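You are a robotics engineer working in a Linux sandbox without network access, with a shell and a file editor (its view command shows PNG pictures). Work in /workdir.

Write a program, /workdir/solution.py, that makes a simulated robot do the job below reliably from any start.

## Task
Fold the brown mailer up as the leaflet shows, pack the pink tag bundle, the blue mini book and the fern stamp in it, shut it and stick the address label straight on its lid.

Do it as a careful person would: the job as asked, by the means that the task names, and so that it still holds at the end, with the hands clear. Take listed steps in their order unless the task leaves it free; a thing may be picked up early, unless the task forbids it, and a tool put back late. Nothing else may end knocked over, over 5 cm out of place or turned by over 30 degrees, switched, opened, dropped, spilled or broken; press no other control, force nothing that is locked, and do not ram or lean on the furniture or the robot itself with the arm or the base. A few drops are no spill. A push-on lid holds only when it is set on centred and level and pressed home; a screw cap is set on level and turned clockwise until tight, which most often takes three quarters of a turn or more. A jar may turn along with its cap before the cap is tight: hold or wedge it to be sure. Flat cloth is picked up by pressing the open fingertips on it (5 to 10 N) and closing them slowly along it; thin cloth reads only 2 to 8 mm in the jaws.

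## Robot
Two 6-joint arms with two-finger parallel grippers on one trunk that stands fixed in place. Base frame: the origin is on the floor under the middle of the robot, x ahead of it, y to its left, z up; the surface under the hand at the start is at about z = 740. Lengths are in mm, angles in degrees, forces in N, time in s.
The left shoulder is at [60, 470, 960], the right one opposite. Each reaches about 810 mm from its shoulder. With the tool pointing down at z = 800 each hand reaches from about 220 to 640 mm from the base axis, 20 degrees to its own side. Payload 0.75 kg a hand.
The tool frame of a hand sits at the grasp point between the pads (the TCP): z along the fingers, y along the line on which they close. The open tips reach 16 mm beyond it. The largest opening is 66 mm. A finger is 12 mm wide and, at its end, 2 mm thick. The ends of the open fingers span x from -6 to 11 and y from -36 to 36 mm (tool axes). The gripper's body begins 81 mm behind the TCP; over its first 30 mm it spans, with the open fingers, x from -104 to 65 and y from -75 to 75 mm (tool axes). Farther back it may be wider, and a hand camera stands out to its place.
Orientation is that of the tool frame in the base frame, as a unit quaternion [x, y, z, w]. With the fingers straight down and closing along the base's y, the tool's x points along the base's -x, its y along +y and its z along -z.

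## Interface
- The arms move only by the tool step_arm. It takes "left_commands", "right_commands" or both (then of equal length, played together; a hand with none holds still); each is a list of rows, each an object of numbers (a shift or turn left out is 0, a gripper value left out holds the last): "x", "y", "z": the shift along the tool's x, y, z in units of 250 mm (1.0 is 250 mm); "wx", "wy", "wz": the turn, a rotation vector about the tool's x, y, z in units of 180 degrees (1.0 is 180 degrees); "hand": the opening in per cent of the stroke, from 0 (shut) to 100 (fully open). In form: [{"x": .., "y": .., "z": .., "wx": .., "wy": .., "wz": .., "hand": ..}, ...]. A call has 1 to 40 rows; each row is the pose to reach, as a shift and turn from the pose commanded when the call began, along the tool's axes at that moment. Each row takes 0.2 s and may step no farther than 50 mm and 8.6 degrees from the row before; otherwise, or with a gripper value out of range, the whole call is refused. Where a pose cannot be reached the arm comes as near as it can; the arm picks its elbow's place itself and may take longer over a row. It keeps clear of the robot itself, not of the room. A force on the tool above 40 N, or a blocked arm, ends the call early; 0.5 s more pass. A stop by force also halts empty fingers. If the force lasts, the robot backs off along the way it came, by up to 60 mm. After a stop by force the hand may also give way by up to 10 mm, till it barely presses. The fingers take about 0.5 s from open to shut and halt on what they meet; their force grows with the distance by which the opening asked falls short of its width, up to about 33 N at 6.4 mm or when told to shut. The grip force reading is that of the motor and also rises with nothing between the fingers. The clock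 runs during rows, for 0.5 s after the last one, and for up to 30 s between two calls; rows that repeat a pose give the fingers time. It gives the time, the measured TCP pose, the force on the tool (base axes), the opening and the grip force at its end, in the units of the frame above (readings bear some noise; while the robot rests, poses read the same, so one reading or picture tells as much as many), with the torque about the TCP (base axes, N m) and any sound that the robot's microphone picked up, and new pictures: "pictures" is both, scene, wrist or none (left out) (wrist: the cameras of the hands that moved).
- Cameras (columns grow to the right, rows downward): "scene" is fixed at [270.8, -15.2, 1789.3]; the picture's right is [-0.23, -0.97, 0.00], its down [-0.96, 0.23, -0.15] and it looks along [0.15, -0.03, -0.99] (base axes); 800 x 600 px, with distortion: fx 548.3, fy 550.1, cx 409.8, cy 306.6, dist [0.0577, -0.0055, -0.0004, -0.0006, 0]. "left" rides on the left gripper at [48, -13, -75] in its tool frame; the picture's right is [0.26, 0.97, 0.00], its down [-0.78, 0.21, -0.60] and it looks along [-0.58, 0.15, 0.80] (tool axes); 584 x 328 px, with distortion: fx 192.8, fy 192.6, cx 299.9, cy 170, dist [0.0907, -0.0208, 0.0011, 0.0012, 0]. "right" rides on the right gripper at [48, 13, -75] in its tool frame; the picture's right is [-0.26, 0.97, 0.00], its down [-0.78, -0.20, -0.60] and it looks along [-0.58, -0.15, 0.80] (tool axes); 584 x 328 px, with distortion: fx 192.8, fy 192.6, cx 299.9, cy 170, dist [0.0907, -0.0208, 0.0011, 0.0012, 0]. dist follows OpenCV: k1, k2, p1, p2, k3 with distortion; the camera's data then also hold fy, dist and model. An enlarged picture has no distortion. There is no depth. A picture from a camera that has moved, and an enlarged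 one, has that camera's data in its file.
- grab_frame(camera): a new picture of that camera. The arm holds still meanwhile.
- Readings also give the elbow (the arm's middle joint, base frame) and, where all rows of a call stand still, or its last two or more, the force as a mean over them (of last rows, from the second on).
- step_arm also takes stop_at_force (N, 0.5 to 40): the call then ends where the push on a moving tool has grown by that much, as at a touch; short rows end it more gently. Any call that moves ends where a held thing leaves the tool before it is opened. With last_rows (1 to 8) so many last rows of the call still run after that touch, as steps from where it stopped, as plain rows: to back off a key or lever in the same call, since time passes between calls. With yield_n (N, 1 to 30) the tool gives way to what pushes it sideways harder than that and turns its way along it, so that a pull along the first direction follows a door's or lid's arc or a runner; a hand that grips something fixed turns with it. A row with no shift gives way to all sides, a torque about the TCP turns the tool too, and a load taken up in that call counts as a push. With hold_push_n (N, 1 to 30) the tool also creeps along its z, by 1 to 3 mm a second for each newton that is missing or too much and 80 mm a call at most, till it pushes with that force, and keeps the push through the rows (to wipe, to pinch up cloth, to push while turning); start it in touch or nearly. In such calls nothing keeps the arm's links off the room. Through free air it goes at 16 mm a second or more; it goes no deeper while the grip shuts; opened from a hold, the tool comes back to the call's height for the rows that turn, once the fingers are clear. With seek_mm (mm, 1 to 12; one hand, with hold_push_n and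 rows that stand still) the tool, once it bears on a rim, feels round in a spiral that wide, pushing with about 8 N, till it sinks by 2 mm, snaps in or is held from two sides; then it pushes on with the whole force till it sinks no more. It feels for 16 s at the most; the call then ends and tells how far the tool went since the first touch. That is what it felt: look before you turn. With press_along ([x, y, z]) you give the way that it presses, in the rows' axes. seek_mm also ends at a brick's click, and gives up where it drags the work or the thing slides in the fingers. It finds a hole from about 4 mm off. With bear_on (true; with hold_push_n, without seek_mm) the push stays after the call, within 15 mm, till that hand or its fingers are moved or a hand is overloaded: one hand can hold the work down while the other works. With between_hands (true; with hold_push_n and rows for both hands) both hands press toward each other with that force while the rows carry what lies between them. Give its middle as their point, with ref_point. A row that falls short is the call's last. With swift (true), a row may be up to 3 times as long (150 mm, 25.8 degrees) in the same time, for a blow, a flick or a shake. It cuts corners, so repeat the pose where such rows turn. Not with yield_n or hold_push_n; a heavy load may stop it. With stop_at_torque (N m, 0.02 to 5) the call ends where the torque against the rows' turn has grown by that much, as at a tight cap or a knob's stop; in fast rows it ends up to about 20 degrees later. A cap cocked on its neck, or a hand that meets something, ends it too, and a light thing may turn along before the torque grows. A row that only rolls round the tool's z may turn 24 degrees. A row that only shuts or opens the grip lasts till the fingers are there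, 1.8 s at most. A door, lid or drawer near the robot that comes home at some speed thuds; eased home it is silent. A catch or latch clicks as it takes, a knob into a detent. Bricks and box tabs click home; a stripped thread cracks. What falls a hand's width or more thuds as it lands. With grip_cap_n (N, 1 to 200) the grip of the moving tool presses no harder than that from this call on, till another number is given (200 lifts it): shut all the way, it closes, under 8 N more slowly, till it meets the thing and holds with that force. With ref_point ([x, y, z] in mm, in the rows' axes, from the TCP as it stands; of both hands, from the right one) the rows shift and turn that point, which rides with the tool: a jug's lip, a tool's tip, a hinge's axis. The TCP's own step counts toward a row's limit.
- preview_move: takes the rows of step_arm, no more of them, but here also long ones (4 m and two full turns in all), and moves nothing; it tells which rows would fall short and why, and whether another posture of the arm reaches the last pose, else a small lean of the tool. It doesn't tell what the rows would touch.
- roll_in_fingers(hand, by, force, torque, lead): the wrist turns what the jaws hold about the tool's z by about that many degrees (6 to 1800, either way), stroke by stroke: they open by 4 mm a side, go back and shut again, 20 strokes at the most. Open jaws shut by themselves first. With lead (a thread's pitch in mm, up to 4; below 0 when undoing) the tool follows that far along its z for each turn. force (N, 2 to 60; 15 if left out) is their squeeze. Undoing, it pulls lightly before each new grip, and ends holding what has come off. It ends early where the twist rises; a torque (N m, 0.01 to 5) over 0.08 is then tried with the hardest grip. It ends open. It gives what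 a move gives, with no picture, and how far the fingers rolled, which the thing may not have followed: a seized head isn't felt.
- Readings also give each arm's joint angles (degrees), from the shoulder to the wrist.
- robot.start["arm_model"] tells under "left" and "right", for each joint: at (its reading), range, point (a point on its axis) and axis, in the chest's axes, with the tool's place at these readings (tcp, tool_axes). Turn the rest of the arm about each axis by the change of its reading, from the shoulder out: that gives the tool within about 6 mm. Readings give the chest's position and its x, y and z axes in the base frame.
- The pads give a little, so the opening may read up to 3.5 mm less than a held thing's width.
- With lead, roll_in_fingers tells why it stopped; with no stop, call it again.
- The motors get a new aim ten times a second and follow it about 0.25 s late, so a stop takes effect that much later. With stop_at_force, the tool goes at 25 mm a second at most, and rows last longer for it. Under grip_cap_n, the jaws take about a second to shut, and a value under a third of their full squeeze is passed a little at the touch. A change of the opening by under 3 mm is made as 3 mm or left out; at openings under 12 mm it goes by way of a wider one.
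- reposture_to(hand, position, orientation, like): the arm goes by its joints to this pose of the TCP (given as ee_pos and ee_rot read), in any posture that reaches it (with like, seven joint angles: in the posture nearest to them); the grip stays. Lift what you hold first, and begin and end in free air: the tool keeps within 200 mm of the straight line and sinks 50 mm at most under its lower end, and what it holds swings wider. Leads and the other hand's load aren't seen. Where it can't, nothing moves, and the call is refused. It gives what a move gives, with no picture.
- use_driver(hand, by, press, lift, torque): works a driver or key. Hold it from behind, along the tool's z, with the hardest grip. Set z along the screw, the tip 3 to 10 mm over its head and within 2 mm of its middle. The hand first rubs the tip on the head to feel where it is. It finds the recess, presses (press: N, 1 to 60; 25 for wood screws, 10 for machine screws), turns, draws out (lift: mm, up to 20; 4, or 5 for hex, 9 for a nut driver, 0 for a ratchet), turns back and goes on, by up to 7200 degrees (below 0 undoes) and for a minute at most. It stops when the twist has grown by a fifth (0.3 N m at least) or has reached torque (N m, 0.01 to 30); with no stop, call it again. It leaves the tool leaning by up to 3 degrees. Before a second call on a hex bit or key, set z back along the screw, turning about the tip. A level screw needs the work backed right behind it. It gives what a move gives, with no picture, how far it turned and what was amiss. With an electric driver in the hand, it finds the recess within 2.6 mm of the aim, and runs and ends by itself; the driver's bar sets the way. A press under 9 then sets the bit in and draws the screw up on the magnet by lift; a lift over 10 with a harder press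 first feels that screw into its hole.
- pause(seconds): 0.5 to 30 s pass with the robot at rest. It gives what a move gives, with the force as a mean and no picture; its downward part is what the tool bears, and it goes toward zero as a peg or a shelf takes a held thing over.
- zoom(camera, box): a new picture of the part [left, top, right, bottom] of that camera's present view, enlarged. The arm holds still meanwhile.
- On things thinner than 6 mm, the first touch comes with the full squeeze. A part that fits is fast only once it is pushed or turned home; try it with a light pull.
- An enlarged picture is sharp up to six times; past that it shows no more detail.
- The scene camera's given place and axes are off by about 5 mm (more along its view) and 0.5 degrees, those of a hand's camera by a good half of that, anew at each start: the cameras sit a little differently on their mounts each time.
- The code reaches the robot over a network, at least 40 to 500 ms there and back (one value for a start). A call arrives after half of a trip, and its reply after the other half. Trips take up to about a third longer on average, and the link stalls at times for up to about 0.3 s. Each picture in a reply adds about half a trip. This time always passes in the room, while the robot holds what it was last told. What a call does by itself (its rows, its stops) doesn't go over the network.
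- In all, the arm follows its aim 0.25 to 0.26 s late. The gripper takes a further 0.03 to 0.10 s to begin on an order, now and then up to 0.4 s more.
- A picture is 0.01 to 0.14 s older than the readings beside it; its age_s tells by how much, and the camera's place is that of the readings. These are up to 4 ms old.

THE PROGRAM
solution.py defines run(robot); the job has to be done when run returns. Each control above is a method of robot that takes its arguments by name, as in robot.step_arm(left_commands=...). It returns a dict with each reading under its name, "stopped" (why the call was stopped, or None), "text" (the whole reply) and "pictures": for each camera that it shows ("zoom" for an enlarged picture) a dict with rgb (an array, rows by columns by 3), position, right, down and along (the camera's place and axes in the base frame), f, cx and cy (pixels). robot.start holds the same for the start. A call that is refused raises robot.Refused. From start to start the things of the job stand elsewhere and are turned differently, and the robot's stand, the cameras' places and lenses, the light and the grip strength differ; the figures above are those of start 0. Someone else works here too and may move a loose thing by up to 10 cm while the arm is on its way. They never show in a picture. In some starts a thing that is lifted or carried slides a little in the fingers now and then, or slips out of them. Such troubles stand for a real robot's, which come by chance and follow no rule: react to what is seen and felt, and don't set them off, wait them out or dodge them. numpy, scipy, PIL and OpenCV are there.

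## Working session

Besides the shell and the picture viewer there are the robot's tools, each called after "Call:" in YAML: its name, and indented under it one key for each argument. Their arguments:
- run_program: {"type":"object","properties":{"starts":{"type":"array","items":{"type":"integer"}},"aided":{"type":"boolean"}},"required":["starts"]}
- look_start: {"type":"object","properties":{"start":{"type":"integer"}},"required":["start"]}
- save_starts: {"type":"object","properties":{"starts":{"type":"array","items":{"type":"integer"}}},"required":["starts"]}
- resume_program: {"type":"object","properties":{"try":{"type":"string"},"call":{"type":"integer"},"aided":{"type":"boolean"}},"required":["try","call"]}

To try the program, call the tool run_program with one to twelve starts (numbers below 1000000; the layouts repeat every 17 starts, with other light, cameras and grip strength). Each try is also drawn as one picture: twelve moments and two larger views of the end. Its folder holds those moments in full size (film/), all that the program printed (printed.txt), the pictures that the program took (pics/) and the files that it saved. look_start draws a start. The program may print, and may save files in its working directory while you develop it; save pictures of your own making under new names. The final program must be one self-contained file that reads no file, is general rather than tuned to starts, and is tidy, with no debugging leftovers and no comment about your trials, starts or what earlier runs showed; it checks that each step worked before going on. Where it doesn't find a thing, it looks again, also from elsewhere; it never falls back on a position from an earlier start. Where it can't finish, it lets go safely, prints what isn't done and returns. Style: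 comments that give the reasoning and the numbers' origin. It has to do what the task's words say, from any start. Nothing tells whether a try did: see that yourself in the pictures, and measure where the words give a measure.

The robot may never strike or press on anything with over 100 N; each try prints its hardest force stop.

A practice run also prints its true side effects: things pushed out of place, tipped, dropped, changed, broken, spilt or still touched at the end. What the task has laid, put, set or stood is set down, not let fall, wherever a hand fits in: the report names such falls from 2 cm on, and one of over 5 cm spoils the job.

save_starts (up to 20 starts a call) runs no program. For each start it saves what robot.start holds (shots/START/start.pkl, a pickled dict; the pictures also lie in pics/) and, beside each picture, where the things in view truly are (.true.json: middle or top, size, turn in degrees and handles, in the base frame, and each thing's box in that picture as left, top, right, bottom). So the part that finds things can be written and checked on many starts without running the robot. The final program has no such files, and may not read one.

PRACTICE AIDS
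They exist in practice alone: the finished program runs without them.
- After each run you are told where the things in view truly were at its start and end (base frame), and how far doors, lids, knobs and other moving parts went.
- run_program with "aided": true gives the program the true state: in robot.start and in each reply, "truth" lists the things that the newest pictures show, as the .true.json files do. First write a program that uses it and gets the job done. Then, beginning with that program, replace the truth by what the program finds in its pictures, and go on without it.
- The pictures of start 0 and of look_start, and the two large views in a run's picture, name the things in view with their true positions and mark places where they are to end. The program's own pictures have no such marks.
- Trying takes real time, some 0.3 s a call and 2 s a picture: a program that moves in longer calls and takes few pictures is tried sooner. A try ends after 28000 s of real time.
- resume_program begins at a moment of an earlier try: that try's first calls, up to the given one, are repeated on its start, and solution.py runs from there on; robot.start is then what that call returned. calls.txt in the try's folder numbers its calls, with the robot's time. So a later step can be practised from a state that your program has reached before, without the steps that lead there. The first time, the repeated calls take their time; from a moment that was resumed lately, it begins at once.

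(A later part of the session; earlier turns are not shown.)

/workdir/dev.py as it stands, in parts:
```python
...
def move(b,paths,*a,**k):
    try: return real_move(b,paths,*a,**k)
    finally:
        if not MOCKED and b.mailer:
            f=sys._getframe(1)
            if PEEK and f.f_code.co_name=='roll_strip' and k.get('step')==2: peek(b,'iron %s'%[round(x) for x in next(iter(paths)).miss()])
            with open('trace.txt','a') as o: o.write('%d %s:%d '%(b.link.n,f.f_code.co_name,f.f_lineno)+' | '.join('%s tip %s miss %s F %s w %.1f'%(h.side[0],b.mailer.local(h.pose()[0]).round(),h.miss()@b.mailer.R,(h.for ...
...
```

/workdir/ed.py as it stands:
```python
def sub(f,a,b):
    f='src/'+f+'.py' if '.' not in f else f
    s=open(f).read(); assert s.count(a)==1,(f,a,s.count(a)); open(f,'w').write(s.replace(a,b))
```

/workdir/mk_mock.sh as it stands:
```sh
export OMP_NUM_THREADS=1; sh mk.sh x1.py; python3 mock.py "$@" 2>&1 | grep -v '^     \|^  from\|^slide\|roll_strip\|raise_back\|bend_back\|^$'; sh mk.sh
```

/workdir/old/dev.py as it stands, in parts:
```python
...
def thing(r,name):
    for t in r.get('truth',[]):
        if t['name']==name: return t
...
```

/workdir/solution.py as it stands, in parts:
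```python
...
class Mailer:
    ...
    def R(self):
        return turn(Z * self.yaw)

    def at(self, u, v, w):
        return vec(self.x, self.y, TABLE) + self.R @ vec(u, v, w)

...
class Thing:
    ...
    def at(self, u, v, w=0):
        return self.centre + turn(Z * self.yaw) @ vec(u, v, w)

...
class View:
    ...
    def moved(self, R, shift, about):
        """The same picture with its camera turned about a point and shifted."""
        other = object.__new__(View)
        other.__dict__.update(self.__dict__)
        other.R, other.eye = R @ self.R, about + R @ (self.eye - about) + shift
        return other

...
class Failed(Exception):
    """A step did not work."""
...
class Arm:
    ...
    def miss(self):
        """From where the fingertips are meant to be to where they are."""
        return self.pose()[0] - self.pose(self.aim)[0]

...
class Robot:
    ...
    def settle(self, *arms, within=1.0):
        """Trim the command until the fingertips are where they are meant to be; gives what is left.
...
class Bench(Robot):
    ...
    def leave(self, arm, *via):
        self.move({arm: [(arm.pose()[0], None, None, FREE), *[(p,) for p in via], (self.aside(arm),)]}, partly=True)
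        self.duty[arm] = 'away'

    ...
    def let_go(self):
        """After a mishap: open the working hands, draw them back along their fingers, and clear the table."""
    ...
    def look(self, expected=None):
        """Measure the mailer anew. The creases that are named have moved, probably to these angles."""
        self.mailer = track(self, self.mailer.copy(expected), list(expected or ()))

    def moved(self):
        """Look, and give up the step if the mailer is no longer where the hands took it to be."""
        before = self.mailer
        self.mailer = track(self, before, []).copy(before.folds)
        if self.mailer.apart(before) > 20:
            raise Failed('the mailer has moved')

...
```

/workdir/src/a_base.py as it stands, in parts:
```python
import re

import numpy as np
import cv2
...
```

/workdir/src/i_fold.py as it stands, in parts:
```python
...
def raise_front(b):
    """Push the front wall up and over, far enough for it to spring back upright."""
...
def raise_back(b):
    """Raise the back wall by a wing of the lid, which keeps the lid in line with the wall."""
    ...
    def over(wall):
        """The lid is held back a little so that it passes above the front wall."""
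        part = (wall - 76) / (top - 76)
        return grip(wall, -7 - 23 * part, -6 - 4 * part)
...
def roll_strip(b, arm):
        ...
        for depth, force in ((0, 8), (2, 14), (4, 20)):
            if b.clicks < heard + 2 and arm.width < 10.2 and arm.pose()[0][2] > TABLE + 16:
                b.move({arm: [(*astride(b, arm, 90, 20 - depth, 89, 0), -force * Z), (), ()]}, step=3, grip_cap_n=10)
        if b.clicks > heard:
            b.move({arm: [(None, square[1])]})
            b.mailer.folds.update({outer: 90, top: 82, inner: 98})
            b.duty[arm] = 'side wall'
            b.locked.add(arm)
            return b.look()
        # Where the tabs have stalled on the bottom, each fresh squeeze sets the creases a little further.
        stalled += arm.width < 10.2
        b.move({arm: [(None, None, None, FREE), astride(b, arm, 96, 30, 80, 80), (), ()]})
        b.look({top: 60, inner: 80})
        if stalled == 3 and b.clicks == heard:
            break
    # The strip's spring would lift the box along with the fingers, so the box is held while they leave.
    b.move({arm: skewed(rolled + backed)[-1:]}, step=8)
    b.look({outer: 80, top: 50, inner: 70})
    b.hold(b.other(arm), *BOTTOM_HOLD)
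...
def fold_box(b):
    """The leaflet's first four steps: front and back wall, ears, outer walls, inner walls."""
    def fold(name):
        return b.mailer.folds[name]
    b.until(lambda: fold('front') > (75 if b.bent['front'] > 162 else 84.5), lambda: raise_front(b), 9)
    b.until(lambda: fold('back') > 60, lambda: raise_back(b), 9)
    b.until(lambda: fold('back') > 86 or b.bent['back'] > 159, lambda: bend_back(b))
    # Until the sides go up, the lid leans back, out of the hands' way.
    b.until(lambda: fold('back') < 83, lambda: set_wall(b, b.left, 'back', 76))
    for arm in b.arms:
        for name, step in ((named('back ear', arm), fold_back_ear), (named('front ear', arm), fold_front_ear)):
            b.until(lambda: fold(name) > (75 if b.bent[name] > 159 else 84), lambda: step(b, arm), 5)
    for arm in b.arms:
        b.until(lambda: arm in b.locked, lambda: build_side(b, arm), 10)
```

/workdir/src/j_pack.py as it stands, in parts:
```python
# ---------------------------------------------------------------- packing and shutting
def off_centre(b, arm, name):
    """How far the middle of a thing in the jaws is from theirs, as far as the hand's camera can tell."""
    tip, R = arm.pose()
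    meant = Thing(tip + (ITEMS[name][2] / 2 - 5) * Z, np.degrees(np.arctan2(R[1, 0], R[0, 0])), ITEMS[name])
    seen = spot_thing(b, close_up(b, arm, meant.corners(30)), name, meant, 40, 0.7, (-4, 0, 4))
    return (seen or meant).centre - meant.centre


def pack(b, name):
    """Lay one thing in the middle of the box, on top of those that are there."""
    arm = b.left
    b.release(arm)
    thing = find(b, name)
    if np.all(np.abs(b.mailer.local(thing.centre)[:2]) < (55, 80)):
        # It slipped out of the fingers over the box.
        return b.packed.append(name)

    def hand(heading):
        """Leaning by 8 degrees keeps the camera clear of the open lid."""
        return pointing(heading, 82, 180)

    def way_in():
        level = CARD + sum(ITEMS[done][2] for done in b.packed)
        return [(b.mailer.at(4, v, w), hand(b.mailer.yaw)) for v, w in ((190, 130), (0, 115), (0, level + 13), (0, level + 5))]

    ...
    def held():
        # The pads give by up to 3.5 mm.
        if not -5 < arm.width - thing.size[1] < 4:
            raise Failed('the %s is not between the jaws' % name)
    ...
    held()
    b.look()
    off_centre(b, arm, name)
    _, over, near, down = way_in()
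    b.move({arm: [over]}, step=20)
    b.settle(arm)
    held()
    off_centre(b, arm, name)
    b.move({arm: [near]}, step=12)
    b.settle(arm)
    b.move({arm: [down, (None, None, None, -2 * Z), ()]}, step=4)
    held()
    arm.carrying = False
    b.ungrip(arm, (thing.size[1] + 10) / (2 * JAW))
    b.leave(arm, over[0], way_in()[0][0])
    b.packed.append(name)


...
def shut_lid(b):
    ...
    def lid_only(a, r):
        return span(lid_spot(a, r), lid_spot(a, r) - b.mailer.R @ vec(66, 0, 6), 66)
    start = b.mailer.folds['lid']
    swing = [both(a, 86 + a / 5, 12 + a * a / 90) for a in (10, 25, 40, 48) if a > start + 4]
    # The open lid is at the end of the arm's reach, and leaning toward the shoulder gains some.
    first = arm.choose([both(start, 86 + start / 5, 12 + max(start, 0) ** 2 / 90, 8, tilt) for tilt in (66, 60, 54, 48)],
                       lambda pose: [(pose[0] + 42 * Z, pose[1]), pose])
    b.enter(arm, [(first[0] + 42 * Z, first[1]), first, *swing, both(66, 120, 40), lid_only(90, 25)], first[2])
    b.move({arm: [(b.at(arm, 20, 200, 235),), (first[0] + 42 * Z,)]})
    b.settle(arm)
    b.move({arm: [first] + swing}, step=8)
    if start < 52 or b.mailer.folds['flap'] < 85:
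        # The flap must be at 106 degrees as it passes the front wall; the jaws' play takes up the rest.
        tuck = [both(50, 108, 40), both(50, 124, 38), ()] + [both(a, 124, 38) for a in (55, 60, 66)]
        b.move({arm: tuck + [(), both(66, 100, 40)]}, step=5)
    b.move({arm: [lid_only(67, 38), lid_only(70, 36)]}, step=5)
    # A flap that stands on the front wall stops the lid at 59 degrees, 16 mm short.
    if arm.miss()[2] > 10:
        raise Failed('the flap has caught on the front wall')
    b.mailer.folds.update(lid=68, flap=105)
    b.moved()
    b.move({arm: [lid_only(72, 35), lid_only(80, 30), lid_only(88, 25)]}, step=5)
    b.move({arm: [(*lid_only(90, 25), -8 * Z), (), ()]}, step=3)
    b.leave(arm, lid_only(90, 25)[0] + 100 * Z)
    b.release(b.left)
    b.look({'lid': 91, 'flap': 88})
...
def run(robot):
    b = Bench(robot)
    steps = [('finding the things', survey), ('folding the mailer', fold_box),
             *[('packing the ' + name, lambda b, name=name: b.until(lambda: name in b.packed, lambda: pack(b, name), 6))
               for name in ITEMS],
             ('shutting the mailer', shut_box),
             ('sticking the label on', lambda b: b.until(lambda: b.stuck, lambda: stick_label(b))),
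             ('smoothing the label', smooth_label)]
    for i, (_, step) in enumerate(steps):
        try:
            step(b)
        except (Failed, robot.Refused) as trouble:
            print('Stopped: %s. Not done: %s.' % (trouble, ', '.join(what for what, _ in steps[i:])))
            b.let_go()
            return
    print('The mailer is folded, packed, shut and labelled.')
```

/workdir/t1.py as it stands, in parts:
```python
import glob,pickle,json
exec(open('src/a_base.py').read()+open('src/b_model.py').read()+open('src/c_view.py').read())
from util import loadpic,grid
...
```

```bash
cd /workdir && cat src/b_model.py src/c_view.py src/e_fit.py src/f_survey.py
```

```text
# ---------------------------------------------------------------- the mailer
# Mailer axes: u from the front wall to the back wall, v to the left, w up from the table;
# the origin is under the middle of the bottom. Measures are those of the flat blank, in mm.
CARD = 3.0


def mirrored(half):
    return half + [(u, -v) for u, v in reversed(half)]


def build_panels():
    """name: (parent, point on the crease, axis of folding, outline), parents first."""
    panels = {
        'bottom': (None, (0, 0), Z, mirrored([(-61.5, 93.3), (61.5, 93.3)])),
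        'front': ('bottom', (-61.5, 0), Y, mirrored(
            [(-61.5, 90), (-134, 90), (-134, 11), (-127, 8), (-124, 2)])),
        'back': ('bottom', (61.5, 0), -Y, mirrored([(61.5, 90), (134.5, 90)])),
        'lid': ('back', (134.5, 0), -Y, mirrored([(134.5, 82), (255, 82)])),
        'flap': ('lid', (255, 0), -Y, mirrored(
            [(255, 77), (300, 77), (310, 74.3), (317.3, 67), (320, 57)])),
    }
    ear = [(65.3, 89.7), (65.5, 143), (69.5, 146.5), (116.6, 146.5), (130.1, 122.2), (133, 89.7)]
    wing = [(137.3, 81.7), (139.5, 92), (143.7, 101.9), (156.4, 117.8), (171, 131.8),
            (187.9, 145.2), (224.9, 145.2), (246.4, 81.7)]
    for s, n in ((1, 'L'), (-1, 'R')):
        def side(points, su=1):
            return [(su * u, s * v) for u, v in points]
        panels['front ear ' + n] = ('front', (0, s * 89.7), s * X, side(ear, -1))
        panels['back ear ' + n] = ('back', (0, s * 89.7), s * X, side(ear))
        panels['wing ' + n] = ('lid', (0, s * 81.7), s * X, side(wing))
        panels['outer ' + n] = ('bottom', (0, s * 93.3), s * X, side(
            [(-62.7, 93.3), (-62.7, 166.5), (62.7, 166.5), (62.7, 93.3)]))
        panels['top ' + n] = ('outer ' + n, (0, s * 166.5), s * X, side(
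            [(-59.3, 166.5), (-59.3, 173.1), (59.3, 173.1), (59.3, 166.5)]))
        panels['inner ' + n] = ('top ' + n, (0, s * 173.1), s * X, side(
            [(-59.3, 173.1), (-56.1, 243.4), (-44, 243.4), (-43, 246.4), (-23, 246.4), (-22, 243.4),
             (22, 243.4), (23, 246.4), (43, 246.4), (44, 243.4), (56.1, 243.4), (59.3, 173.1)]))
    return panels


PANELS = build_panels()
NAMES = list(PANELS)
SLOTS = [[(su * u, sv * v) for u, v in ((20, 84.4), (45.4, 84.4), (45.4, 89.2), (20, 89.2))]
         for su in (1, -1) for sv in (1, -1)]


def flat_cell(u, v):
    """Row and column of a point of the blank in FLAT, whose cells are half a millimetre wide."""
    return (np.clip(np.rint(2 * (u + 150)), 0, 979).astype(int),
            np.clip(np.rint(2 * (v + 260)), 0, 1039).astype(int))


def build_flat():
    flat = np.full((980, 1040), -1, np.int16)
    shapes = [(i, p[3]) for i, p in enumerate(PANELS.values())] + [(-1, s) for s in SLOTS]
    for i, outline in shapes:
        row, col = flat_cell(*np.array(outline, float).T)
        cv2.fillPoly(flat, [np.column_stack([col, row]).astype(np.int32)], i)
    return flat


FLAT = build_flat()     # which panel each point of the blank belongs to


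def build_rims(step=4.0):
    """Points along each panel's cut edges and its own crease: panel, place, outward normal, whether cut."""
    rims = []
    shapes = [(i, p[3]) for i, p in enumerate(PANELS.values())] + [(0, s) for s in SLOTS]
    for i, outline in shapes:
        outline = np.array(outline, float)
        for a, b in zip(outline, np.roll(outline, -1, 0)):
            length = np.linalg.norm(b - a)
            count = int(length / step) if length > 7 else 0
            for k in range(count):
                p = a + (b - a) * (k + 0.5) / count
                n = vec(a[1] - b[1], b[0] - a[0]) / length
                if FLAT[flat_cell(*(p - 1.2 * n))] != i:
                    n = -n
                beyond = FLAT[flat_cell(*(p + 1.2 * n))]
                if beyond < i:
                    rims.append((i, *p, *n, beyond < 0))
    rims = np.array(rims)
    zero = np.zeros(len(rims))
    return (rims[:, 0].astype(int), np.column_stack([rims[:, 1:3], zero + CARD / 2]),
            np.column_stack([rims[:, 3:5], zero]), rims[:, 5] > 0)


RIM_PANEL, RIM_POINT, RIM_NORMAL, RIM_CUT = build_rims()


class Mailer:
    """Where the mailer lies and how far each crease is folded, in degrees."""

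    def __init__(self, x, y, yaw, folds=None):
        self.x, self.y, self.yaw = x, y, yaw
        self.folds = {name: 0.0 for name in NAMES}
        self.folds.update(folds or {})

    def copy(self, folds=None):
        return Mailer(self.x, self.y, self.yaw, {**self.folds, **(folds or {})})

    @property
    def R(self):
        return turn(Z * self.yaw)

    def at(self, u, v, w):
        return vec(self.x, self.y, TABLE) + self.R @ vec(u, v, w)

    def local(self, p):
        return (p - vec(self.x, self.y, TABLE)) @ self.R

    def apart(self, other):
        """How far the farthest corner of the bottom, 112 mm from its middle, is from the other's."""
        return np.hypot(self.x - other.x, self.y - other.y) + 112 * np.radians(abs(self.yaw - other.yaw))

    def frames(self):
        """Per panel, the turn and shift that take its points from the flat blank to the room."""
        frames = {}
        for name, (parent, crease, axis, _) in PANELS.items():
            if parent is None:
                frames[name] = (self.R, vec(self.x, self.y, TABLE))
            else:
                R, t = frames[parent]
                Q, c = turn(axis * self.folds[name]), vec(*crease, CARD / 2)
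                frames[name] = (R @ Q, t + R @ (c - Q @ c))
        return (np.array([f[0] for f in frames.values()]), np.array([f[1] for f in frames.values()]))

    def point(self, name, u, v, w=CARD / 2):
        """Where a point of the flat blank now is."""
        Rs, ts = self.frames()
        i = NAMES.index(name)
        return Rs[i] @ vec(u, v, w) + ts[i]

    def outline(self):
        """Points along all edges and creases."""
        Rs, ts = self.frames()
        return np.einsum('nij,nj->ni', Rs[RIM_PANEL], RIM_POINT) + ts[RIM_PANEL]


def covered(frames, eye, points, depth=1.0):
    """Whether card lies on the line from the eye through each point, short of depth times its distance."""
    Rs, ts = frames
    start, along = np.einsum('pi,pij->pj', eye - ts, Rs)[:, None] - CARD / 2 * Z, (points - eye) @ Rs
    s = (1.2 * np.sign(start[..., 2]) - start[..., 2]) / (along[..., 2] + 1e-9)
    panel = FLAT[flat_cell(start[..., 0] + s * along[..., 0], start[..., 1] + s * along[..., 1])]
    return ((panel == np.arange(len(Rs))[:, None]) & (s > 0) & (s < depth)).any(0)


# ---------------------------------------------------------------- the other things
# Length, width and height, largest first: the order in which they stack.
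ITEMS = {'pink tag bundle': (95, 50, 16), 'blue mini book': (76, 54, 16), 'fern stamp': (60, 40, 17)}
SIZES = {**ITEMS, 'label': (90, 60, 0), 'feeder': (112, 118, 75)}
LABEL_PLACE = -20       # the leaflet shows the label this far to the right of the lid's middle
LID_TOP = 75            # height of the shut mailer
HOME = (366, -20, 0)    # where both hands can work all round the built box


class Thing:
    """A block: its middle, the heading of its long side, and its size."""

    def __init__(self, centre, yaw, size):
        self.centre, self.yaw, self.size = np.array(centre, float), yaw, np.array(size, float)

    def at(self, u, v, w=0):
        return self.centre + turn(Z * self.yaw) @ vec(u, v, w)

    def corners(self, margin=0):
        return np.array([self.at(*(self.size / 2 + margin) * (u, v, w))
                         for u in (1, -1) for v in (1, -1) for w in (1, -1)])

    def gap(self, points):
        """How near these points come to the thing, as seen from above."""
        return outside(np.abs((points - self.centre) @ turn(Z * self.yaw))[:, :2] - self.size[:2] / 2).min()


# ---------------------------------------------------------------- pictures
class View:
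    """A picture with its camera."""

    def __init__(self, picture):
        self.rgb = picture['rgb']
        self.eye = np.array(picture['position'], float)
        R = np.column_stack([picture['right'], picture['down'], picture['along']]).astype(float)
        self.R = Rot.from_matrix(R).as_matrix()
        self.f = vec(picture['f'], picture.get('fy', picture['f']))
        self.c = vec(picture['cx'], picture['cy'])
        dist = picture.get('dist')
        self.dist = np.zeros(5) if dist is None else np.array(dist, float)

    def moved(self, R, shift, about):
        """The same picture with its camera turned about a point and shifted."""
        other = object.__new__(View)
        other.__dict__.update(self.__dict__)
        other.R, other.eye = R @ self.R, about + R @ (self.eye - about) + shift
        return other

    def pixel(self, points):
        p = (np.asarray(points, float) - self.eye) @ self.R
        depth = np.maximum(p[..., 2], 1.0)
        # Far outside the picture the lens polynomial would fold points back into it.
        x, y = np.clip(p[..., 0] / depth, -2.2, 2.2), np.clip(p[..., 1] / depth, -2.2, 2.2)
        k1, k2, p1, p2, k3 = self.dist
        r2 = np.minimum(x * x + y * y, 3.2)
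        g = 1 + r2 * (k1 + r2 * (k2 + r2 * k3))
        return self.c + self.f * np.stack([x * g + 2 * p1 * x * y + p2 * (r2 + 2 * x * x),
                                           y * g + 2 * p2 * x * y + p1 * (r2 + 2 * y * y)], -1)

    def rays(self, pixels):
        ideal = ((np.asarray(pixels, float) - self.c) / self.f).reshape(-1, 1, 2)
        xy = cv2.undistortPoints(ideal, np.eye(3), self.dist).reshape(-1, 2)
        return np.column_stack([xy, np.ones(len(xy))]) @ self.R.T

    def on_level(self, pixels, z):
        rays = self.rays(pixels)
        return self.eye + rays * ((z - self.eye[2]) / rays[:, 2])[:, None]

    def inside(self, pixels, margin=2):
        h, w = self.rgb.shape[:2]
        return ((pixels[..., 0] > margin) & (pixels[..., 0] < w - 1 - margin)
                & (pixels[..., 1] > margin) & (pixels[..., 1] < h - 1 - margin))

    def sample(self, pixels, image=None):
        """Colours at a table (rows, columns, 2) of pixels; black outside the picture."""
        return cv2.remap(self.rgb if image is None else image, pixels.astype(np.float32), None,
                         cv2.INTER_LINEAR)

    def plan(self, xs, ys, z):
        """The picture laid on the level z: one row for each of xs, one column for each of ys."""
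        grid = np.stack([*np.meshgrid(xs, ys, indexing='ij'), np.full((len(xs), len(ys)), z)], -1)
        return self.sample(self.pixel(grid))


def tints(rgb):
    """Log brightness, log red over green and log green over blue: shade changes only the first."""
    log = np.log(rgb.astype(np.float32) + 6)
    return np.stack([log.mean(-1), log[..., 0] - log[..., 1], log[..., 1] - log[..., 2]], -1)


# ---------------------------------------------------------------- fitting the model to pictures
def refine(residuals, x, sigma, scale, rounds=4):
    """Robust least squares from x, with a prior of width sigma about zero; also gives its spread."""
    for _ in range(rounds):
        r = residuals(x)
        J = np.array([(residuals(x + 0.01 * e) - r) / 0.01 for e in np.eye(len(x))]).T
        weight = 1 / (scale ** 2 + r ** 2)
        H = J.T @ (weight[:, None] * J) + np.diag(1 / sigma ** 2)
        x = x - np.linalg.solve(H, J.T @ (weight * r) + x / sigma ** 2)
    return x, np.sqrt(np.diag(np.linalg.inv(H)))


def is_card(tint):
    return (tint[..., 0] > 3.6) & (tint[..., 1] > 0) & (tint[..., 2] > 0.1)


def is_mat(tint):
    return (tint[..., 0] > 3.3) & (tint[..., 1] < -0.1)


def balanced(tint):
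    """Take out a camera's colour cast by the mat, whose tint is given here as it is under neutral light."""
    some = tint[::4, ::4]
    mat = some[is_mat(some) & (some[..., 2] > 0.08)]
    return tint - (np.median(mat, 0) - vec(4.45, -0.34, 0.24)).astype(np.float32) if len(mat) > 200 else tint


class Shot:
    """A picture as taken, which yields its true view once the camera's errors are known."""

    def __init__(self, picture, arm=None):
        self.given, self.arm = View(picture), arm
        self.tint = cv2.GaussianBlur(tints(self.given.rgb), (0, 0), 0.7)
        if arm:
            self.q = arm.q
            self.tcp, self.R = arm.chain(arm.q)[2:]

    def view(self, scene_error, q=None):
        """The camera's true view, or the one it would have with the arm's joints at q."""
        if not self.arm:
            return self.given.moved(turn(scene_error[:3]), scene_error[3:], self.given.eye)
        p, R = self.arm.chain((self.q if q is None else q) + self.arm.offsets)[2:]
        mount = self.arm.mount
        return self.given.moved(R @ turn(mount[:3]) @ self.R.T, p + R @ mount[3:] - self.tcp, self.tcp)


def rim_points(frames, eye, rims):
    """These rim points on the face that the eye sees, with the outward normal and the tangent."""
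    R = frames[0][RIM_PANEL[rims]]
    p = np.einsum('nij,nj->ni', R, RIM_POINT[rims]) + frames[1][RIM_PANEL[rims]]
    face = R[:, :, 2]
    p = p + face * np.sign(np.sum((eye - p) * face, 1))[:, None] * CARD / 2
    normal = np.einsum('nij,nj->ni', R, RIM_NORMAL[rims])
    return p, normal, np.cross(face, normal)


def rim_pixels(view, frames, rims):
    """Those of the rim points that lie in the picture, their pixels and their outward normals there."""
    p, normal, tangent = rim_points(frames, view.eye, rims)
    pixels = view.pixel(p)
    along = view.pixel(p + tangent) - pixels
    across = np.column_stack([-along[:, 1], along[:, 0]]) / (np.linalg.norm(along, axis=1)[:, None] + 1e-9)
    across *= np.sign(np.sum((view.pixel(p + normal) - pixels) * across, 1))[:, None]
    seen = view.inside(pixels, 4) & ((p - view.eye) @ view.R[:, 2] > 30)
    return rims[seen], pixels[seen], across[seen]


def edges_on_mat(shot, view, frames, reach):
    """Where card gives way to the green mat within reach pixels of each cut edge of the model."""
    rims, pixels, across = rim_pixels(view, frames, np.flatnonzero(RIM_CUT))
    if not len(rims):
        return rims, pixels, across
    s = np.arange(-reach - 2, reach + 2.1, 0.5)
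    line = view.sample(pixels[:, None] + s[None, :, None] * across[:, None], shot.tint)
    s = s[4:-4]
    level = line[..., 1] + 0.5 * line[..., 0]
    score = (level[:, 2:-6] - level[:, 6:-2]) * is_card(line[:, :-8]) * is_mat(line[:, 8:])
    score = score * np.exp(-0.25 * (s / reach) ** 2)
    near = np.abs(s - s[score.argmax(1), None]) < 1.6
    slope = np.maximum(0, -np.gradient(level, axis=1))[:, 4:-4] ** 2 * near + 1e-12
    pixels = pixels + ((slope * s).sum(1) / slope.sum(1))[:, None] * across
    found = score.max(1) > 0.15
    return rims[found], pixels[found], across[found]


def misfit(view, frames, edges):
    """Pixels by which the model misses each edge that was found."""
    rims, pixels, across = edges
    return np.sum((view.pixel(rim_points(frames, view.eye, rims)[0]) - pixels) * across, 1)


def trace_blank(shot, view, mailer):
    """The flat blank's edges in one picture, whose camera may be some degrees off."""
    frames = mailer.frames()
    about = shot.tcp if shot.arm else mailer.at(0, 0, 0)

    def shifted(x):
        return view.moved(turn(x[:3]), x[3:], about)
    x = np.zeros(6)
    for reach in (30, 22, 16, 10, 6, 4, 3, 2, 2) if shot.arm else (10, 6, 4, 3, 2, 2):
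        edges = edges_on_mat(shot, shifted(x), frames, reach)
        if len(edges[0]) < 40:
            return None
        x, _ = refine(lambda x: misfit(shifted(x), frames, edges), x, vec(3, 3, 3, 8, 8, 8), max(0.6, reach / 2))
    good = np.abs(misfit(shifted(x), frames, edges)) < 1
    return [part[good] for part in edges] if good.mean() > 0.7 else None


def find_blank(shot):
    """Rough place of the flat blank: where its outline has card inside and the mat outside."""
    cell = 3.0
    xs, ys = np.arange(-150, 900, cell), np.arange(-600, 600, cell)
    tint = tints(shot.given.plan(xs, ys, TABLE + CARD))
    mat, card = is_mat(tint).astype(np.float32), is_card(tint).astype(np.float32)
    span = np.arange(-120, 121) * cell
    offsets = np.stack(np.meshgrid(span, span, indexing='ij'), -1)
    best = (0, None)
    for yaw in range(-90, 91, 3):
        blank = (FLAT[flat_cell(*np.moveaxis(offsets @ turn(Z * yaw)[:2, :2], -1, 0))] >= 0).astype(np.float32)
        around = cv2.dilate(blank, np.ones((9, 9))) - blank
        within = blank - cv2.erode(blank, np.ones((9, 9)))
        score = (cv2.matchTemplate(mat, around - blank, cv2.TM_CCORR)
                 + 0.3 * cv2.matchTemplate(card, within, cv2.TM_CCORR)) / around.sum()
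        row, col = np.unravel_index(score.argmax(), score.shape)
        if score[row, col] > best[0]:
            best = (score[row, col], Mailer(xs[row + 120], ys[col + 120], yaw))
    return best[1] if best[0] > 0.4 else None


def calibrate(traced, mailer, arms):
    """Fit the blank's place, the joints' offsets and all cameras' errors to the traced edges.

    The priors are the task's figures: joints some degrees off, cameras half a degree and 5 mm.
    """
    def apply(x):
        for arm, part in zip(arms, (x[9:21], x[21:33])):
            arm.offsets, arm.mount = part[:6], part[6:]
        return Mailer(mailer.x + x[0], mailer.y + x[1], mailer.yaw + x[2]), x[3:9]

    def residuals(x):
        blank, scene_error = apply(x)
        frames = blank.frames()
        return np.concatenate([misfit(shot.view(scene_error), frames, edges) for shot, edges in traced])
    sigma = np.r_[20, 20, 5, [0.5] * 3, [5] * 3, np.tile(np.r_[[2.5] * 6, [0.3] * 3, [3] * 3], 2)]
    x = np.zeros(33)
    for scale in (20, 6, 2):
        x, _ = refine(residuals, x, sigma, scale, 3)
    return (*apply(x), np.median(np.abs(residuals(x))))


# ---------------------------------------------------------------- first look
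def park(b, *arms):
    """Hands out to the sides, clear of the table and of the scene camera's view."""
    for arm in arms:
        b.swing(arm, vec(250, arm.sign * 520, 1080), pointing(0, 90))
        b.duty[arm] = 'away'


def shoot(b, arm=None):
    camera = arm.side if arm else 'scene'
    return Shot(b.link.grab_frame(camera=camera)['pictures'][camera], arm)


def close_up(b, arm, points):
    """An enlarged picture of these points; the robot widens the frame to the picture's shape."""
    view = b.cameras[arm].view(b.scene_error, arm and arm.q)
    size = vec(*view.rgb.shape[1::-1])
    pixels = np.clip(view.pixel(points), 0, size)
    # Past six times there is no more detail.
    span = size * np.clip(((np.ptp(pixels, axis=0) + 24) / size).max(), 1 / 6, 1)
    corner = np.clip((pixels.min(0) + pixels.max(0) - span) / 2, 0, size - span)
    box = [int(x) for x in (*corner, *(corner + span))]
    return Shot(b.link.zoom(camera=arm.side if arm else 'scene', box=box)['pictures']['zoom'], arm)


def sight_blank(b):
    """The flat blank in the scene camera's picture: the picture, the rough place and the edges."""
    shot = shoot(b)
    mailer = find_blank(shot)
    if mailer:
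        shot = close_up(b, None, mailer.outline())
        edges = trace_blank(shot, shot.given, mailer)
        if edges:
            return shot, mailer, edges
    raise Failed('the flat mailer is not in sight')


def measure_robot(b):
    """Use the flat blank as a target to measure the errors of arms and cameras."""
    park(b, *b.arms)
    shot, mailer, edges = sight_blank(b)
    traced = [(shot, edges)]
    for arm in b.arms:
        s = arm.sign
        # Postures like those of the work: from the side, the front and the back, rolled both ways.
        for x, y, heading, tilt, roll in ((310, 200, -60, 88, 0), (310, 170, -90, 60, 80), (270, 40, -10, 70, 80),
                                          (270, 60, 0, 75, 0), (320, -30, -60, 75, -70), (340, 130, -90, 55, -90),
                                          (440, 130, -130, 70, -60), (430, 120, -140, 75, 10), (370, 120, -90, 70, 0),
                                          (320, 290, -78, 16, 180)):
            b.swing(arm, vec(x, s * y, 880 if tilt > 20 else 975), pointing(s * heading, tilt, s * roll))
            b.wait(0.5)
            shot = shoot(b, arm)
            edges = trace_blank(shot, shot.view(None), mailer)
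            if edges:
                traced.append((shot, edges))
        park(b, arm)
    # The blank has to have lain still meanwhile, and each hand has to have seen it from most places.
    if sight_blank(b)[1].apart(mailer) > 12 or min(sum(s.arm is arm for s, _ in traced) for arm in b.arms) < 6:
        raise Failed('the mailer was not seen lying still')
    mailer, scene_error, spread = calibrate(traced, mailer, b.arms)
    if spread > 1:
        raise Failed('the pictures of the mailer do not agree')
    b.mailer, b.scene_error = mailer, scene_error


def survey(b):
    b.until(lambda: b.mailer, lambda: measure_robot(b), 3)
    for name in (*ITEMS, 'label'):
        find(b, name)
```

```bash
cd /workdir && cat src/g_track.py; sed -n 30,128p src/i_fold.py
```

```text
# ---------------------------------------------------------------- following the mailer as it is folded
PIECES = np.arange(1, len(RIM_PANEL), 3)        # one rim point for each 12 mm of edge
OWNER = RIM_PANEL[PIECES]


def carried_by(name):
    """Which pieces move when this crease is folded."""
    family = {name}
    for child, (parent, *_) in PANELS.items():
        family |= {child} if parent in family else set()
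    return np.isin(OWNER, [NAMES.index(member) for member in family])


class Edges:
    """The pieces of a mailer's edges: their points on both faces, their direction, and a point just inside."""

    def __init__(self, mailer):
        self.frames = Rs, ts = mailer.frames()
        R, cut = Rs[OWNER], RIM_CUT[PIECES]
        middle = np.einsum('nij,nj->ni', R, RIM_POINT[PIECES]) + ts[OWNER]
        normal = np.einsum('nij,nj->ni', R, RIM_NORMAL[PIECES])
        fold = np.clip(list(mailer.folds.values()), -110, 110)[OWNER] * ~cut
        # The card is 2.7 mm thick, and a crease is a mitred corner that shows from about 25 degrees on.
        corner = 1.35 * (R[:, :, 2] - np.tan(np.radians(fold) / 2)[:, None] * normal)
        self.lines, self.shows = np.stack([middle + corner, middle - corner]), cut | (np.abs(fold) > 25)
        self.middle, self.along, self.inside = middle, np.cross(R[:, :, 2], normal), middle - 4 * normal


class Sight:
    """A picture made ready for comparing with the model."""

    def __init__(self, shot, view, near):
        self.view, self.gain = view, view.f[0] / np.linalg.norm(near - view.eye)       # pixels for each mm
        self.step = max(0.5, 0.45 * self.gain)
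        tint = balanced(cv2.GaussianBlur(shot.tint, (0, 0), 0.8 * self.step))
        # Card grows more saturated in the shade; the black hands take on some of its colour, but less.
        card = (tint[..., 1] > 0.04) & (tint[..., 1] + tint[..., 2] > 0.3 + 0.4 * np.maximum(0, 3.9 - tint[..., 0]))
        mat = (tint[..., 1] < -0.1) & (tint[..., 2] > 0.08)
        self.tint = np.dstack([tint[..., 0], 1.5 * tint[..., 1], card.astype(np.float32)])
        self.kind = card.astype(np.float32) - mat
        size = int(3 * self.gain) | 1
        self.bare = cv2.erode(mat.astype(np.float32), np.ones((size, size)))

    def match(self, edges, reach, wanted=True):
        """Search up to reach mm across each visible piece for an edge in the picture.

        Gives the pieces, their scores (from -1 on the bare mat to 1 on a sharp edge), their weights,
        the pixels found and the directions of search.
        """
        view = self.view
        pieces = np.flatnonzero(edges.shows & wanted & view.inside(view.pixel(edges.middle), 4))
        free = ~covered(edges.frames, view.eye, edges.lines[:, pieces].reshape(-1, 3)).reshape(2, -1)
        pieces, free = pieces[free.any(0)], free[:, free.any(0)]
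        if not len(pieces):
            return pieces, np.zeros(0), np.zeros(0), np.zeros((0, 2)), np.zeros((0, 2))
        middle, ahead, inside, *lines = view.pixel(np.stack(
            [edges.middle, edges.middle + edges.along, edges.inside, *edges.lines])[:, pieces])
        along = ahead - middle
        length = np.linalg.norm(along, axis=1) + 1e-9
        across = along[:, ::-1] * (1, -1) / length[:, None]
        count = int(reach * self.gain / self.step) + 1
        # Averaging over 9 mm along the edge evens out the corrugation.
        s, t = self.step * np.arange(-count - 8, count + 9), np.linspace(-3.6, 3.6, 5)
        grid = middle[:, None, None] + t[:, None, None] * along[:, None, None] + s[:, None] * across[:, None, None]
        profile = view.sample(grid.reshape(-1, len(s), 2), self.tint).reshape(-1, 5, len(s), 3).mean(1)
        contrast = np.linalg.norm(profile[:, 3:-1, :2] - profile[:, 1:-3, :2], axis=2)
        strength = np.log1p(contrast / 0.03) * np.minimum(1, 2 * (profile[:, 4:, 2] + profile[:, :-4, 2]))
        shifts = np.clip(np.sum((np.array(lines) - middle) * across, 2) / self.step, -6, 6)
        columns = shifts[..., None] + np.arange(6, 2 * count + 7)
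        rows = np.broadcast_to(np.arange(len(pieces))[:, None], columns.shape)
        each = view.sample(np.stack([columns, rows], -1).reshape(-1, 2 * count + 1, 2), strength).reshape(columns.shape)
        both = (each * free[..., None]).sum(0) / free.sum(0)[:, None]
        offset = np.arange(-count, count + 1)
        near = 1 - 0.35 * (offset / count) ** 2
        best = (both * near).argmax(1)
        peak = np.exp(3 * both) * (np.abs(offset - offset[best, None]) < 3)
        pixels = middle + across * (self.step * (peak @ offset) / peak.sum(1))[:, None]
        score = (np.minimum(both, 1.8) * near).max(1) / 0.9 - 1
        bare = view.sample(inside[None], self.bare)[0] > 0.5
        # What is neither card nor mat is a hand or a packed thing in the way, and tells nothing.
        told = bare | (view.sample(inside[None], self.kind)[0] != 0)
        return pieces, np.where(bare, -1, np.maximum(score, -0.5)), told * np.minimum(1, length / self.gain), pixels, across


def agreement(sights, mailer, reach, wanted=True):
    """For each piece, the sum of its weighted scores in all pictures, and the sum of the weights."""
    edges, total = Edges(mailer), np.zeros((2, len(PIECES)))
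    for sight in sights:
        pieces, score, weight, _, _ = sight.match(edges, reach, wanted)
        total[:, pieces] += score * weight, weight
    return total


def locate(sights, mailer, reach):
    """Shift and turn the mailer to where its silhouette best parts card from mat."""
    edges, centre = Edges(mailer), mailer.at(0, 0, 0)
    steps = np.arange(-reach, reach + 1, 5.0)
    shifts = np.stack([*np.meshgrid(steps, steps), np.zeros((len(steps),) * 2)], -1).reshape(-1, 1, 3)
    yaws = 2.0 * np.arange(-(reach // 6), reach // 6 + 1)
    score = -0.03 * (np.linalg.norm(shifts[:, 0], axis=1) + 2 * np.abs(yaws)[:, None])
    for sight in sights:
        eye = sight.view.eye
        aside = np.cross(edges.middle - eye, edges.along)
        aside *= 4 / np.linalg.norm(aside, axis=1)[:, None]
        left, right = (covered(edges.frames, eye, edges.middle + side * aside, np.inf) for side in (1, -1))
        aside *= np.where(left, 1, -1)[:, None]
        probes = np.stack([edges.middle + aside, edges.middle - aside])[:, left != right] - centre
        for i, yaw in enumerate(yaws):
            within, beyond = (sight.view.sample(sight.view.pixel(p @ turn(Z * yaw).T + centre + shifts), sight.kind)
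                              for p in probes)
            score[i] += np.sum(np.minimum(within, 0) + np.maximum(within, 0) * np.maximum(-beyond, 0), 1)
    i, j = np.unravel_index(score.argmax(), score.shape)
    return Mailer(*(centre + shifts[j, 0])[:2], mailer.yaw + yaws[i], mailer.folds)


def scan(sights, mailer, name, doubt):
    """Try all angles of one crease, in steps that move its farthest edge by 4 mm.

    A far angle has to be better than the present one by as many pieces as doubt says.
    """
    moving, now, edges = carried_by(name), mailer.folds[name], Edges(mailer)
    step = 4 / np.linalg.norm(Edges(mailer.copy({name: now + 1})).middle - edges.middle, axis=1).max()
    others = [sight.match(edges, 2, ~moving)[3:] for sight in sights]

    def score(angle):
        edges, total = Edges(mailer.copy({name: angle})), -doubt * min(1, abs(angle - now) / 20)
        if angle != now and edges.middle[moving, 2].min() < TABLE - 2:
            return -np.inf
        for sight, (taken, normals) in zip(sights, others):
            _, scores, weights, pixels, across = sight.match(edges, 2.5, moving)
            # A line in the picture that another panel accounts for is little evidence.
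            gap = (pixels[:, None] - taken) / sight.gain
            shared = ((np.abs(np.sum(gap * normals, 2)) < 2.5) & (np.linalg.norm(gap, axis=2) < 8)
                      & (np.abs(across @ normals.T) > 0.9)).any(1)
            total += np.where(shared, np.minimum(scores, 0.3), scores) @ weights
        return total
    return mailer.copy({name: max([now, *np.arange(now + step, 125, step), *np.arange(now - step, -45, -step)], key=score)})


def adjust(sights, mailer, free, reaches):
    """Fit the place and the free creases to the edges near the model's; each camera may be off by half a mm."""
    def changed(x):
        folds = {name: mailer.folds[name] + change for name, change in zip(free, x[3:])}
        return Mailer(mailer.x + x[0], mailer.y + x[1], mailer.yaw + x[2], {**mailer.folds, **folds})
    x = np.zeros(3 + len(free) + 2 * len(sights))
    sigma = np.r_[5, 5, 3, [3.0] * len(free), np.repeat([0.1 * sight.gain for sight in sights], 2)]
    for reach in reaches:
        edges, found = Edges(changed(x)), []
        for sight in sights:
            pieces, score, weight, pixels, across = sight.match(edges, reach)
            good = (score > 0) & (weight > 0.3)
            found.append((sight, pieces[good], pixels[good], across[good]))

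        def residuals(x):
            middle = Edges(changed(x)).middle
            return np.concatenate([np.sum((sight.view.pixel(middle[pieces]) + off - pixels) * across, 1) / sight.gain
                                   for (sight, pieces, pixels, across), off in zip(found, x[3 + len(free):].reshape(-1, 2))])
        x, _ = refine(residuals, x, sigma, reach / 3, 2)
    return changed(x)


def follow(sights, mailer, free, loose, reach):
    """The mailer as the pictures show it, and the share of its edges that they confirm."""
    mailer = adjust(sights, locate(sights, mailer, reach), free, (4,))
    for _ in range(3):
        before = mailer
        for name in free:
            score, weight = agreement(sights, mailer, 2, OWNER == NAMES.index(name)).sum(1)
            # With fewer than three pictures a hand is at the mailer, and may be what hides a missing panel.
            missing = score < 0.6 * weight - 0.5 and len(sights) == 3
            # The top of a side wall is too narrow to show its own angle.
            if (name in loose or missing) and not name.startswith('top'):
                mailer = scan(sights, mailer, name, 2 if name in loose else 6)
        mailer = adjust(sights, mailer, free, (4, 2.5, 1.5))
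        if all(abs(mailer.folds[name] - before.folds[name]) < 8 for name in free):
            break
    score, weight = agreement(sights, mailer, 1.5).sum(1)
    return mailer, score / (weight + 10)


def track(b, mailer, loose):
    """Find the mailer near where it is thought to be, else anywhere that someone may have pushed it."""
    # Once a side wall has clicked home, it and the ears within it cannot move.
    free = [name for name in NAMES[1:] if name.startswith('wing') or name[-2:] not in [named('', arm) for arm in b.locked]]
    results = []
    for reach, margin in ((25, 15), (125, 110)):
        frame = np.vstack([mailer.outline() + margin * way for way in (X, Y, -X, -Y)])
        sights = [Sight(shot, shot.view(b.scene_error), mailer.at(0, 0, 50)) for shot in b.shots(frame)]
        results.append(follow(sights, mailer, free, loose, reach))
        # A right fit has 0.7 to 0.95 of its edges confirmed.
        if results[-1][1] > 0.62:
            break
    mailer, quality = max(results, key=lambda result: result[1])
    if quality < 0.4:
        raise Failed('the mailer is not in sight')
    return mailer
    b.enter(arm, [finger(foot)], 100)
    b.move({arm: [finger(foot - 5 * d + 90 * Z), finger(foot - 5 * d + 8 * Z)]})
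    b.settle(arm)
    b.move({arm: [finger(foot - 5 * d, -3 * Z), ()]}, step=3)
    b.move({arm: [finger(foot, push * d - 3 * Z), (), ()], other: [(None, None, None, -3 * d - 18 * Z)]})
    # The edge slips off a finger that keeps moving, but stays on one that halts every few millimetres.
    for a in range(3, top + 1, 3):
        spoke = Z * sind(a) - d * cosd(a)
        b.move({arm: [finger(foot + width * d + 0.5 * Z + (width - 0.8) * spoke, -push * spoke)]})
    out = foot - 15 * d
    b.move({arm: [(arm.pose()[0], None, None, FREE), finger(out + (width * sind(top) + 5) * Z), finger(out + 100 * Z)],
            other: [(other.pose()[0], None, None, -10 * Z)]}, step=12)
    b.leave(arm)
    b.release(other)
    b.look({name: 0.55 * (top - 15)})


def raise_front(b):
    """Push the front wall up and over, far enough for it to spring back upright."""
    # From x = 395 on, the hand at the wall's edge clears the robot's platform.
    b.place(Site(b.things, (412, -10, 0), NAMES, dxs=(0, 10)), 15)
    # Both hands reach farthest near the robot's middle line.
    arm, other, v = b.left, b.right, np.clip(10 - b.mailer.y, 28, 70)
    edge = (-134, v)
    if height(b, arm, 'front', edge) < 15:
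        return hook(b, arm, 'front', edge, (1, 0), 72.5, (0, 77, -90), 48, ((38, -v), (-90, 55, -90)))
    b.hold(other, (40, 60), (-90, 55, -90))
    R, ahead, start = b.aim(arm, 0, 80, -90), b.mailer.R[:, 0], b.mailer.folds['front']

    def against(a):
        """At first the wall's edge rides on the finger; beyond upright the tip bears on its face."""
        r, off, past = (72, 0, 10 + a / 8) if a < 90 else (55, 2.5, 0)
        spoke, normal = Z * sind(a) - ahead * cosd(a), ahead * sind(a) + Z * cosd(a)
        point = b.at(arm, -61.5, max(v, 45), CARD / 2) + r * spoke - off * normal + past * R[:, 2]
        return lower_jaw(point, R), R, None, resistance(a, 180) / r * normal + ahead * max(0, 1 - a / 90)
    # The jaws' play takes 8 degrees off the bend; a second go adds what the first fell short by.
    top = b.bent['front'] = min(163, b.bent['front'] + (88 - start) / 0.64 if start > 70 else overbend(88) + 8)
    before = against(start)[0] - 8 * ahead
    b.enter(arm, [(before, R), against(top)], 100)
    b.move({arm: [(before + 80 * Z,), (before,)]})
    b.move({arm: [against(a) for a in np.linspace(start, 86, 12)]}, step=6)
    b.move({arm: [against(a) for a in np.linspace(95, top, 7)]}, step=10)
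    b.settle(arm)
    b.wait(12)
    b.move({arm: [(against(a)[0], R, None, FREE) for a in (140, 125, 110, 96, 70)]}, step=10)
    b.leave(arm, against(70)[0] + 70 * Z)
    b.release(other)
    b.look({'front': 86, 'front ear L': -15, 'front ear R': -15})


def back_site(b):
    """The hand that is to reach behind the back wall, and a site on its side of the table, if things leave room there."""
    sites = {b.left: Site(b.things, (316, 35, 2), STRIPS, dxs=(0,)),
             b.right: Site(b.things, (316, -30, -2), STRIPS, high=((90, 200, -245, -100),), dxs=(0,))}
    return max(sites.items(), key=lambda option: option[0].sign * option[1].goal.y)


def raise_back(b):
    """Raise the back wall by a wing of the lid, which keeps the lid in line with the wall."""
    # At x = 322 the lid is within reach, and a hand on a side strip still clears the platform.
    flat = [name for name in NAMES if not name.startswith('front')]
    b.place(Site(b.things, (322, back_site(b)[1].goal.y, 1), flat), 20)
    arm = b.left if b.mailer.y > -40 else b.right
    other, name, edge = b.other(arm), named('wing', arm), (200, 145.2)
    if height(b, arm, name, edge) < 7:
        return hook(b, arm, name, edge, (0, -1), 63.5, (-90, 68, -90), 30, ((200, 20), None))

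    def grip(wall, lid, wing, opening=0):
        """The lower finger lies under the wing, 38 mm from its crease."""
        R, t = b.panel(name, {'back': wall, 'lid': lid, name: wing})
        return (R @ vec(200, arm.sign * 119.7, JAW * opening or CARD / 2) + t,
                R @ pointing(-90 * arm.sign, 0, -90 * arm.sign), opening)
    top = 159       # with the give of lid and wing this bends the wall to about 145 degrees

    def over(wall):
        """The lid is held back a little so that it passes above the front wall."""
        part = (wall - 76) / (top - 76)
        return grip(wall, -7 - 23 * part, -6 - 4 * part)
    b.hold(other, (-15, 45), (-90, 66))
    folds = b.mailer.folds
    if folds['back'] < 15:
        R = b.aim(arm, -90, 42, -90)
        under = [(lower_jaw(b.at(arm, 200, v, w), R), R) for v, w in ((160, 70), (155, 8), (150, 3.5), (120, 3.5))]
        b.enter(arm, [*under, grip(0, 0, 40), over(76), over(top), over(104)], 100)
        b.move({arm: under[:2]})
        b.settle(arm)
        b.move({arm: under[2:]}, step=5)
        b.move({arm: [grip(0, 0, 38, 100), grip(8, 4, 36, 100), grip(16, 8, 30, 100)]}, step=8)
        b.move({arm: [grip(16, 8, 30, opening) for opening in (80, 60, 40, 25, 12, 0, 0, 0, 0)]})
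        rise = [grip(a, 12 - a / 4, 39.6 - 0.6 * a) for a in range(20, 77, 8)]
    else:
        tip, R, _ = grip(folds['back'], folds['lid'], folds[name])
        b.enter(arm, [(tip, R), over(76), over(top), over(104)], 60)
        b.move({arm: [(tip - 70 * R[:, 2],), (tip,)]})
        b.grip(arm, 200)
        rise = [over(a) for a in np.linspace(min(folds['back'] + 5, 76), 76, 6)]
    if not 0.8 < arm.width < 7:
        raise Failed('the wing is not between the jaws')
    b.move({arm: rise}, step=12)
```

```bash
cd /workdir && cat > e.py <<'E'
from ed import sub
sub('src/a_base.py','import re\n','''"""Fold a cardboard mailer, pack three things into it, shut it and stick the address label on its lid.

The flat blank serves first as a target, by which the errors of the arms and cameras are measured.
From then on a hinged model of the mailer is fitted to the pictures after each move, and each step
is repeated, from whatever that shows, until its crease stands where it should. Since card springs
back, creases are bent well past square. Lengths are in mm, angles in degrees and forces in N.
"""
import re
''')
f='src/j_pack.py'
sub(f,'''    """How far the middle of a thing in the jaws is from theirs, as far as the hand's camera can tell."""''',
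'''    """How far a thing in the jaws is off their middle along its length, as far as the hand's camera can tell."""''')
sub(f,'''    return (seen or meant).centre - meant.centre
''','''    return abs((seen.centre - meant.centre) @ R[:, 0]) if seen else 0
''')
sub(f,'''    held()
    off_centre(b, arm, name)
    arm.carrying = True''','''    held()
    # Front and back wall leave 118 mm between them.
    if off_centre(b, arm, name) > (118 - thing.size[0]) / 2:
        raise Failed('the %s is gripped too far from its middle' % name)
    arm.carrying = True''')
sub(f,'''    b.look()
    off_centre(b, arm, name)
''','''    b.look()
''')
sub(f,'''    held()
    off_centre(b, arm, name)
    b.move({arm: [near]}, step=12)''','''    held()
    b.move({arm: [near]}, step=12)''')
sub(f,'''    b.leave(arm, over[0], way_in()[0][0])
    b.packed.append(name)''','''    b.leave(arm, over[0], way_in()[0][0])
    b.moved()
    b.packed.append(name)''')
sub(f,'''        # It slipped out of the fingers over the box.
''','''        # It is in the box already, as when it has slipped out of the fingers there.
''')
sub(f,'''    b.move({arm: [(b.at(arm, 20, 200, 235),), (first[0] + 42 * Z,)]})
    b.settle(arm)
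''','''    b.move({arm: [(b.at(arm, 20, 200, 235),), (first[0] + 42 * Z,)]})
''')
sub(f,'''    if arm.miss()[2] > 10:''','''    if arm.miss()[2] > 11:''')
sub(f,'''            b.let_go()
            return
''','''            # A hand that is stopped on its way out gets another go from where it then is.
            for _ in range(3):
                with suppress(Failed, robot.Refused):
                    b.let_go()
            return
''')
sub('src/a_base.py','import re\n','import re\nfrom contextlib import suppress\n')
f='src/i_fold.py'
sub(f,'lambda: raise_front(b), 9)','lambda: raise_front(b), 12)')
sub(f,'lambda: raise_back(b), 9)','lambda: raise_back(b), 12)')
E
PYTHONPATH=. python3 e.py && sed -i 's/CAP=6/CAP=0/' dev.py && sh mk_mock.sh 3 16 2>&1 | tail -12; cat src/*.py > solution.py; python3 -m py_compile solution.py; python3 -m pyflakes solution.py 2>&1 | head; awk 'length>125' solution.py | wc -l; grep -n "print(" solution.py; grep -n "\.force\b\|on_level\|\.rays\|\.rgb" solution.py
```

```text
label style 0 tilt 46
630 label in hand (1, array([0., 0., 0.]), 0) (array([0., 0., 0.]), np.float64(0.0)) width 2.2
The label lies 0 degrees off straight.
The mailer is folded, packed, shut and labelled.
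start 3 t 1257 calls 675
MOCK: joint jump right [ -0.   6.   2.  28.   1. -30.]
MOCK call 633 move<move<peel_label right feeder 4
label style 0 tilt 46
644 label in hand (1, array([0., 0., 0.]), 0) (array([0., 0., 0.]), np.float64(0.0)) width 2.2
The label lies 0 degrees off straight.
The mailer is folded, packed, shut and labelled.
start 16 t 1278 calls 689
python3.13: No module named pyflakes
1
1252:                print('%s; letting go and looking again' % failure)
2097:    print('The label lies %.0f degrees off straight.' % abs(label.yaw - meant.yaw))
2112:            print('Stopped: %s. Not done: %s.' % (trouble, ', '.join(what for what, _ in steps[i:])))
2118:    print('The mailer is folded, packed, shut and labelled.')
250:        self.rgb = picture['rgb']
282:    def on_level(self, pixels, z):
283:        rays = self.rays(pixels)
287:        h, w = self.rgb.shape[:2]
293:        return cv2.remap(self.rgb if image is None else image, pixels.astype(np.float32), None,
486:            arm.force = vec(*reply[arm.side + '_contact_force'])
631:        self.tint = cv2.GaussianBlur(tints(self.given.rgb), (0, 0), 0.7)
765:    size = vec(*view.rgb.shape[1::-1])
```

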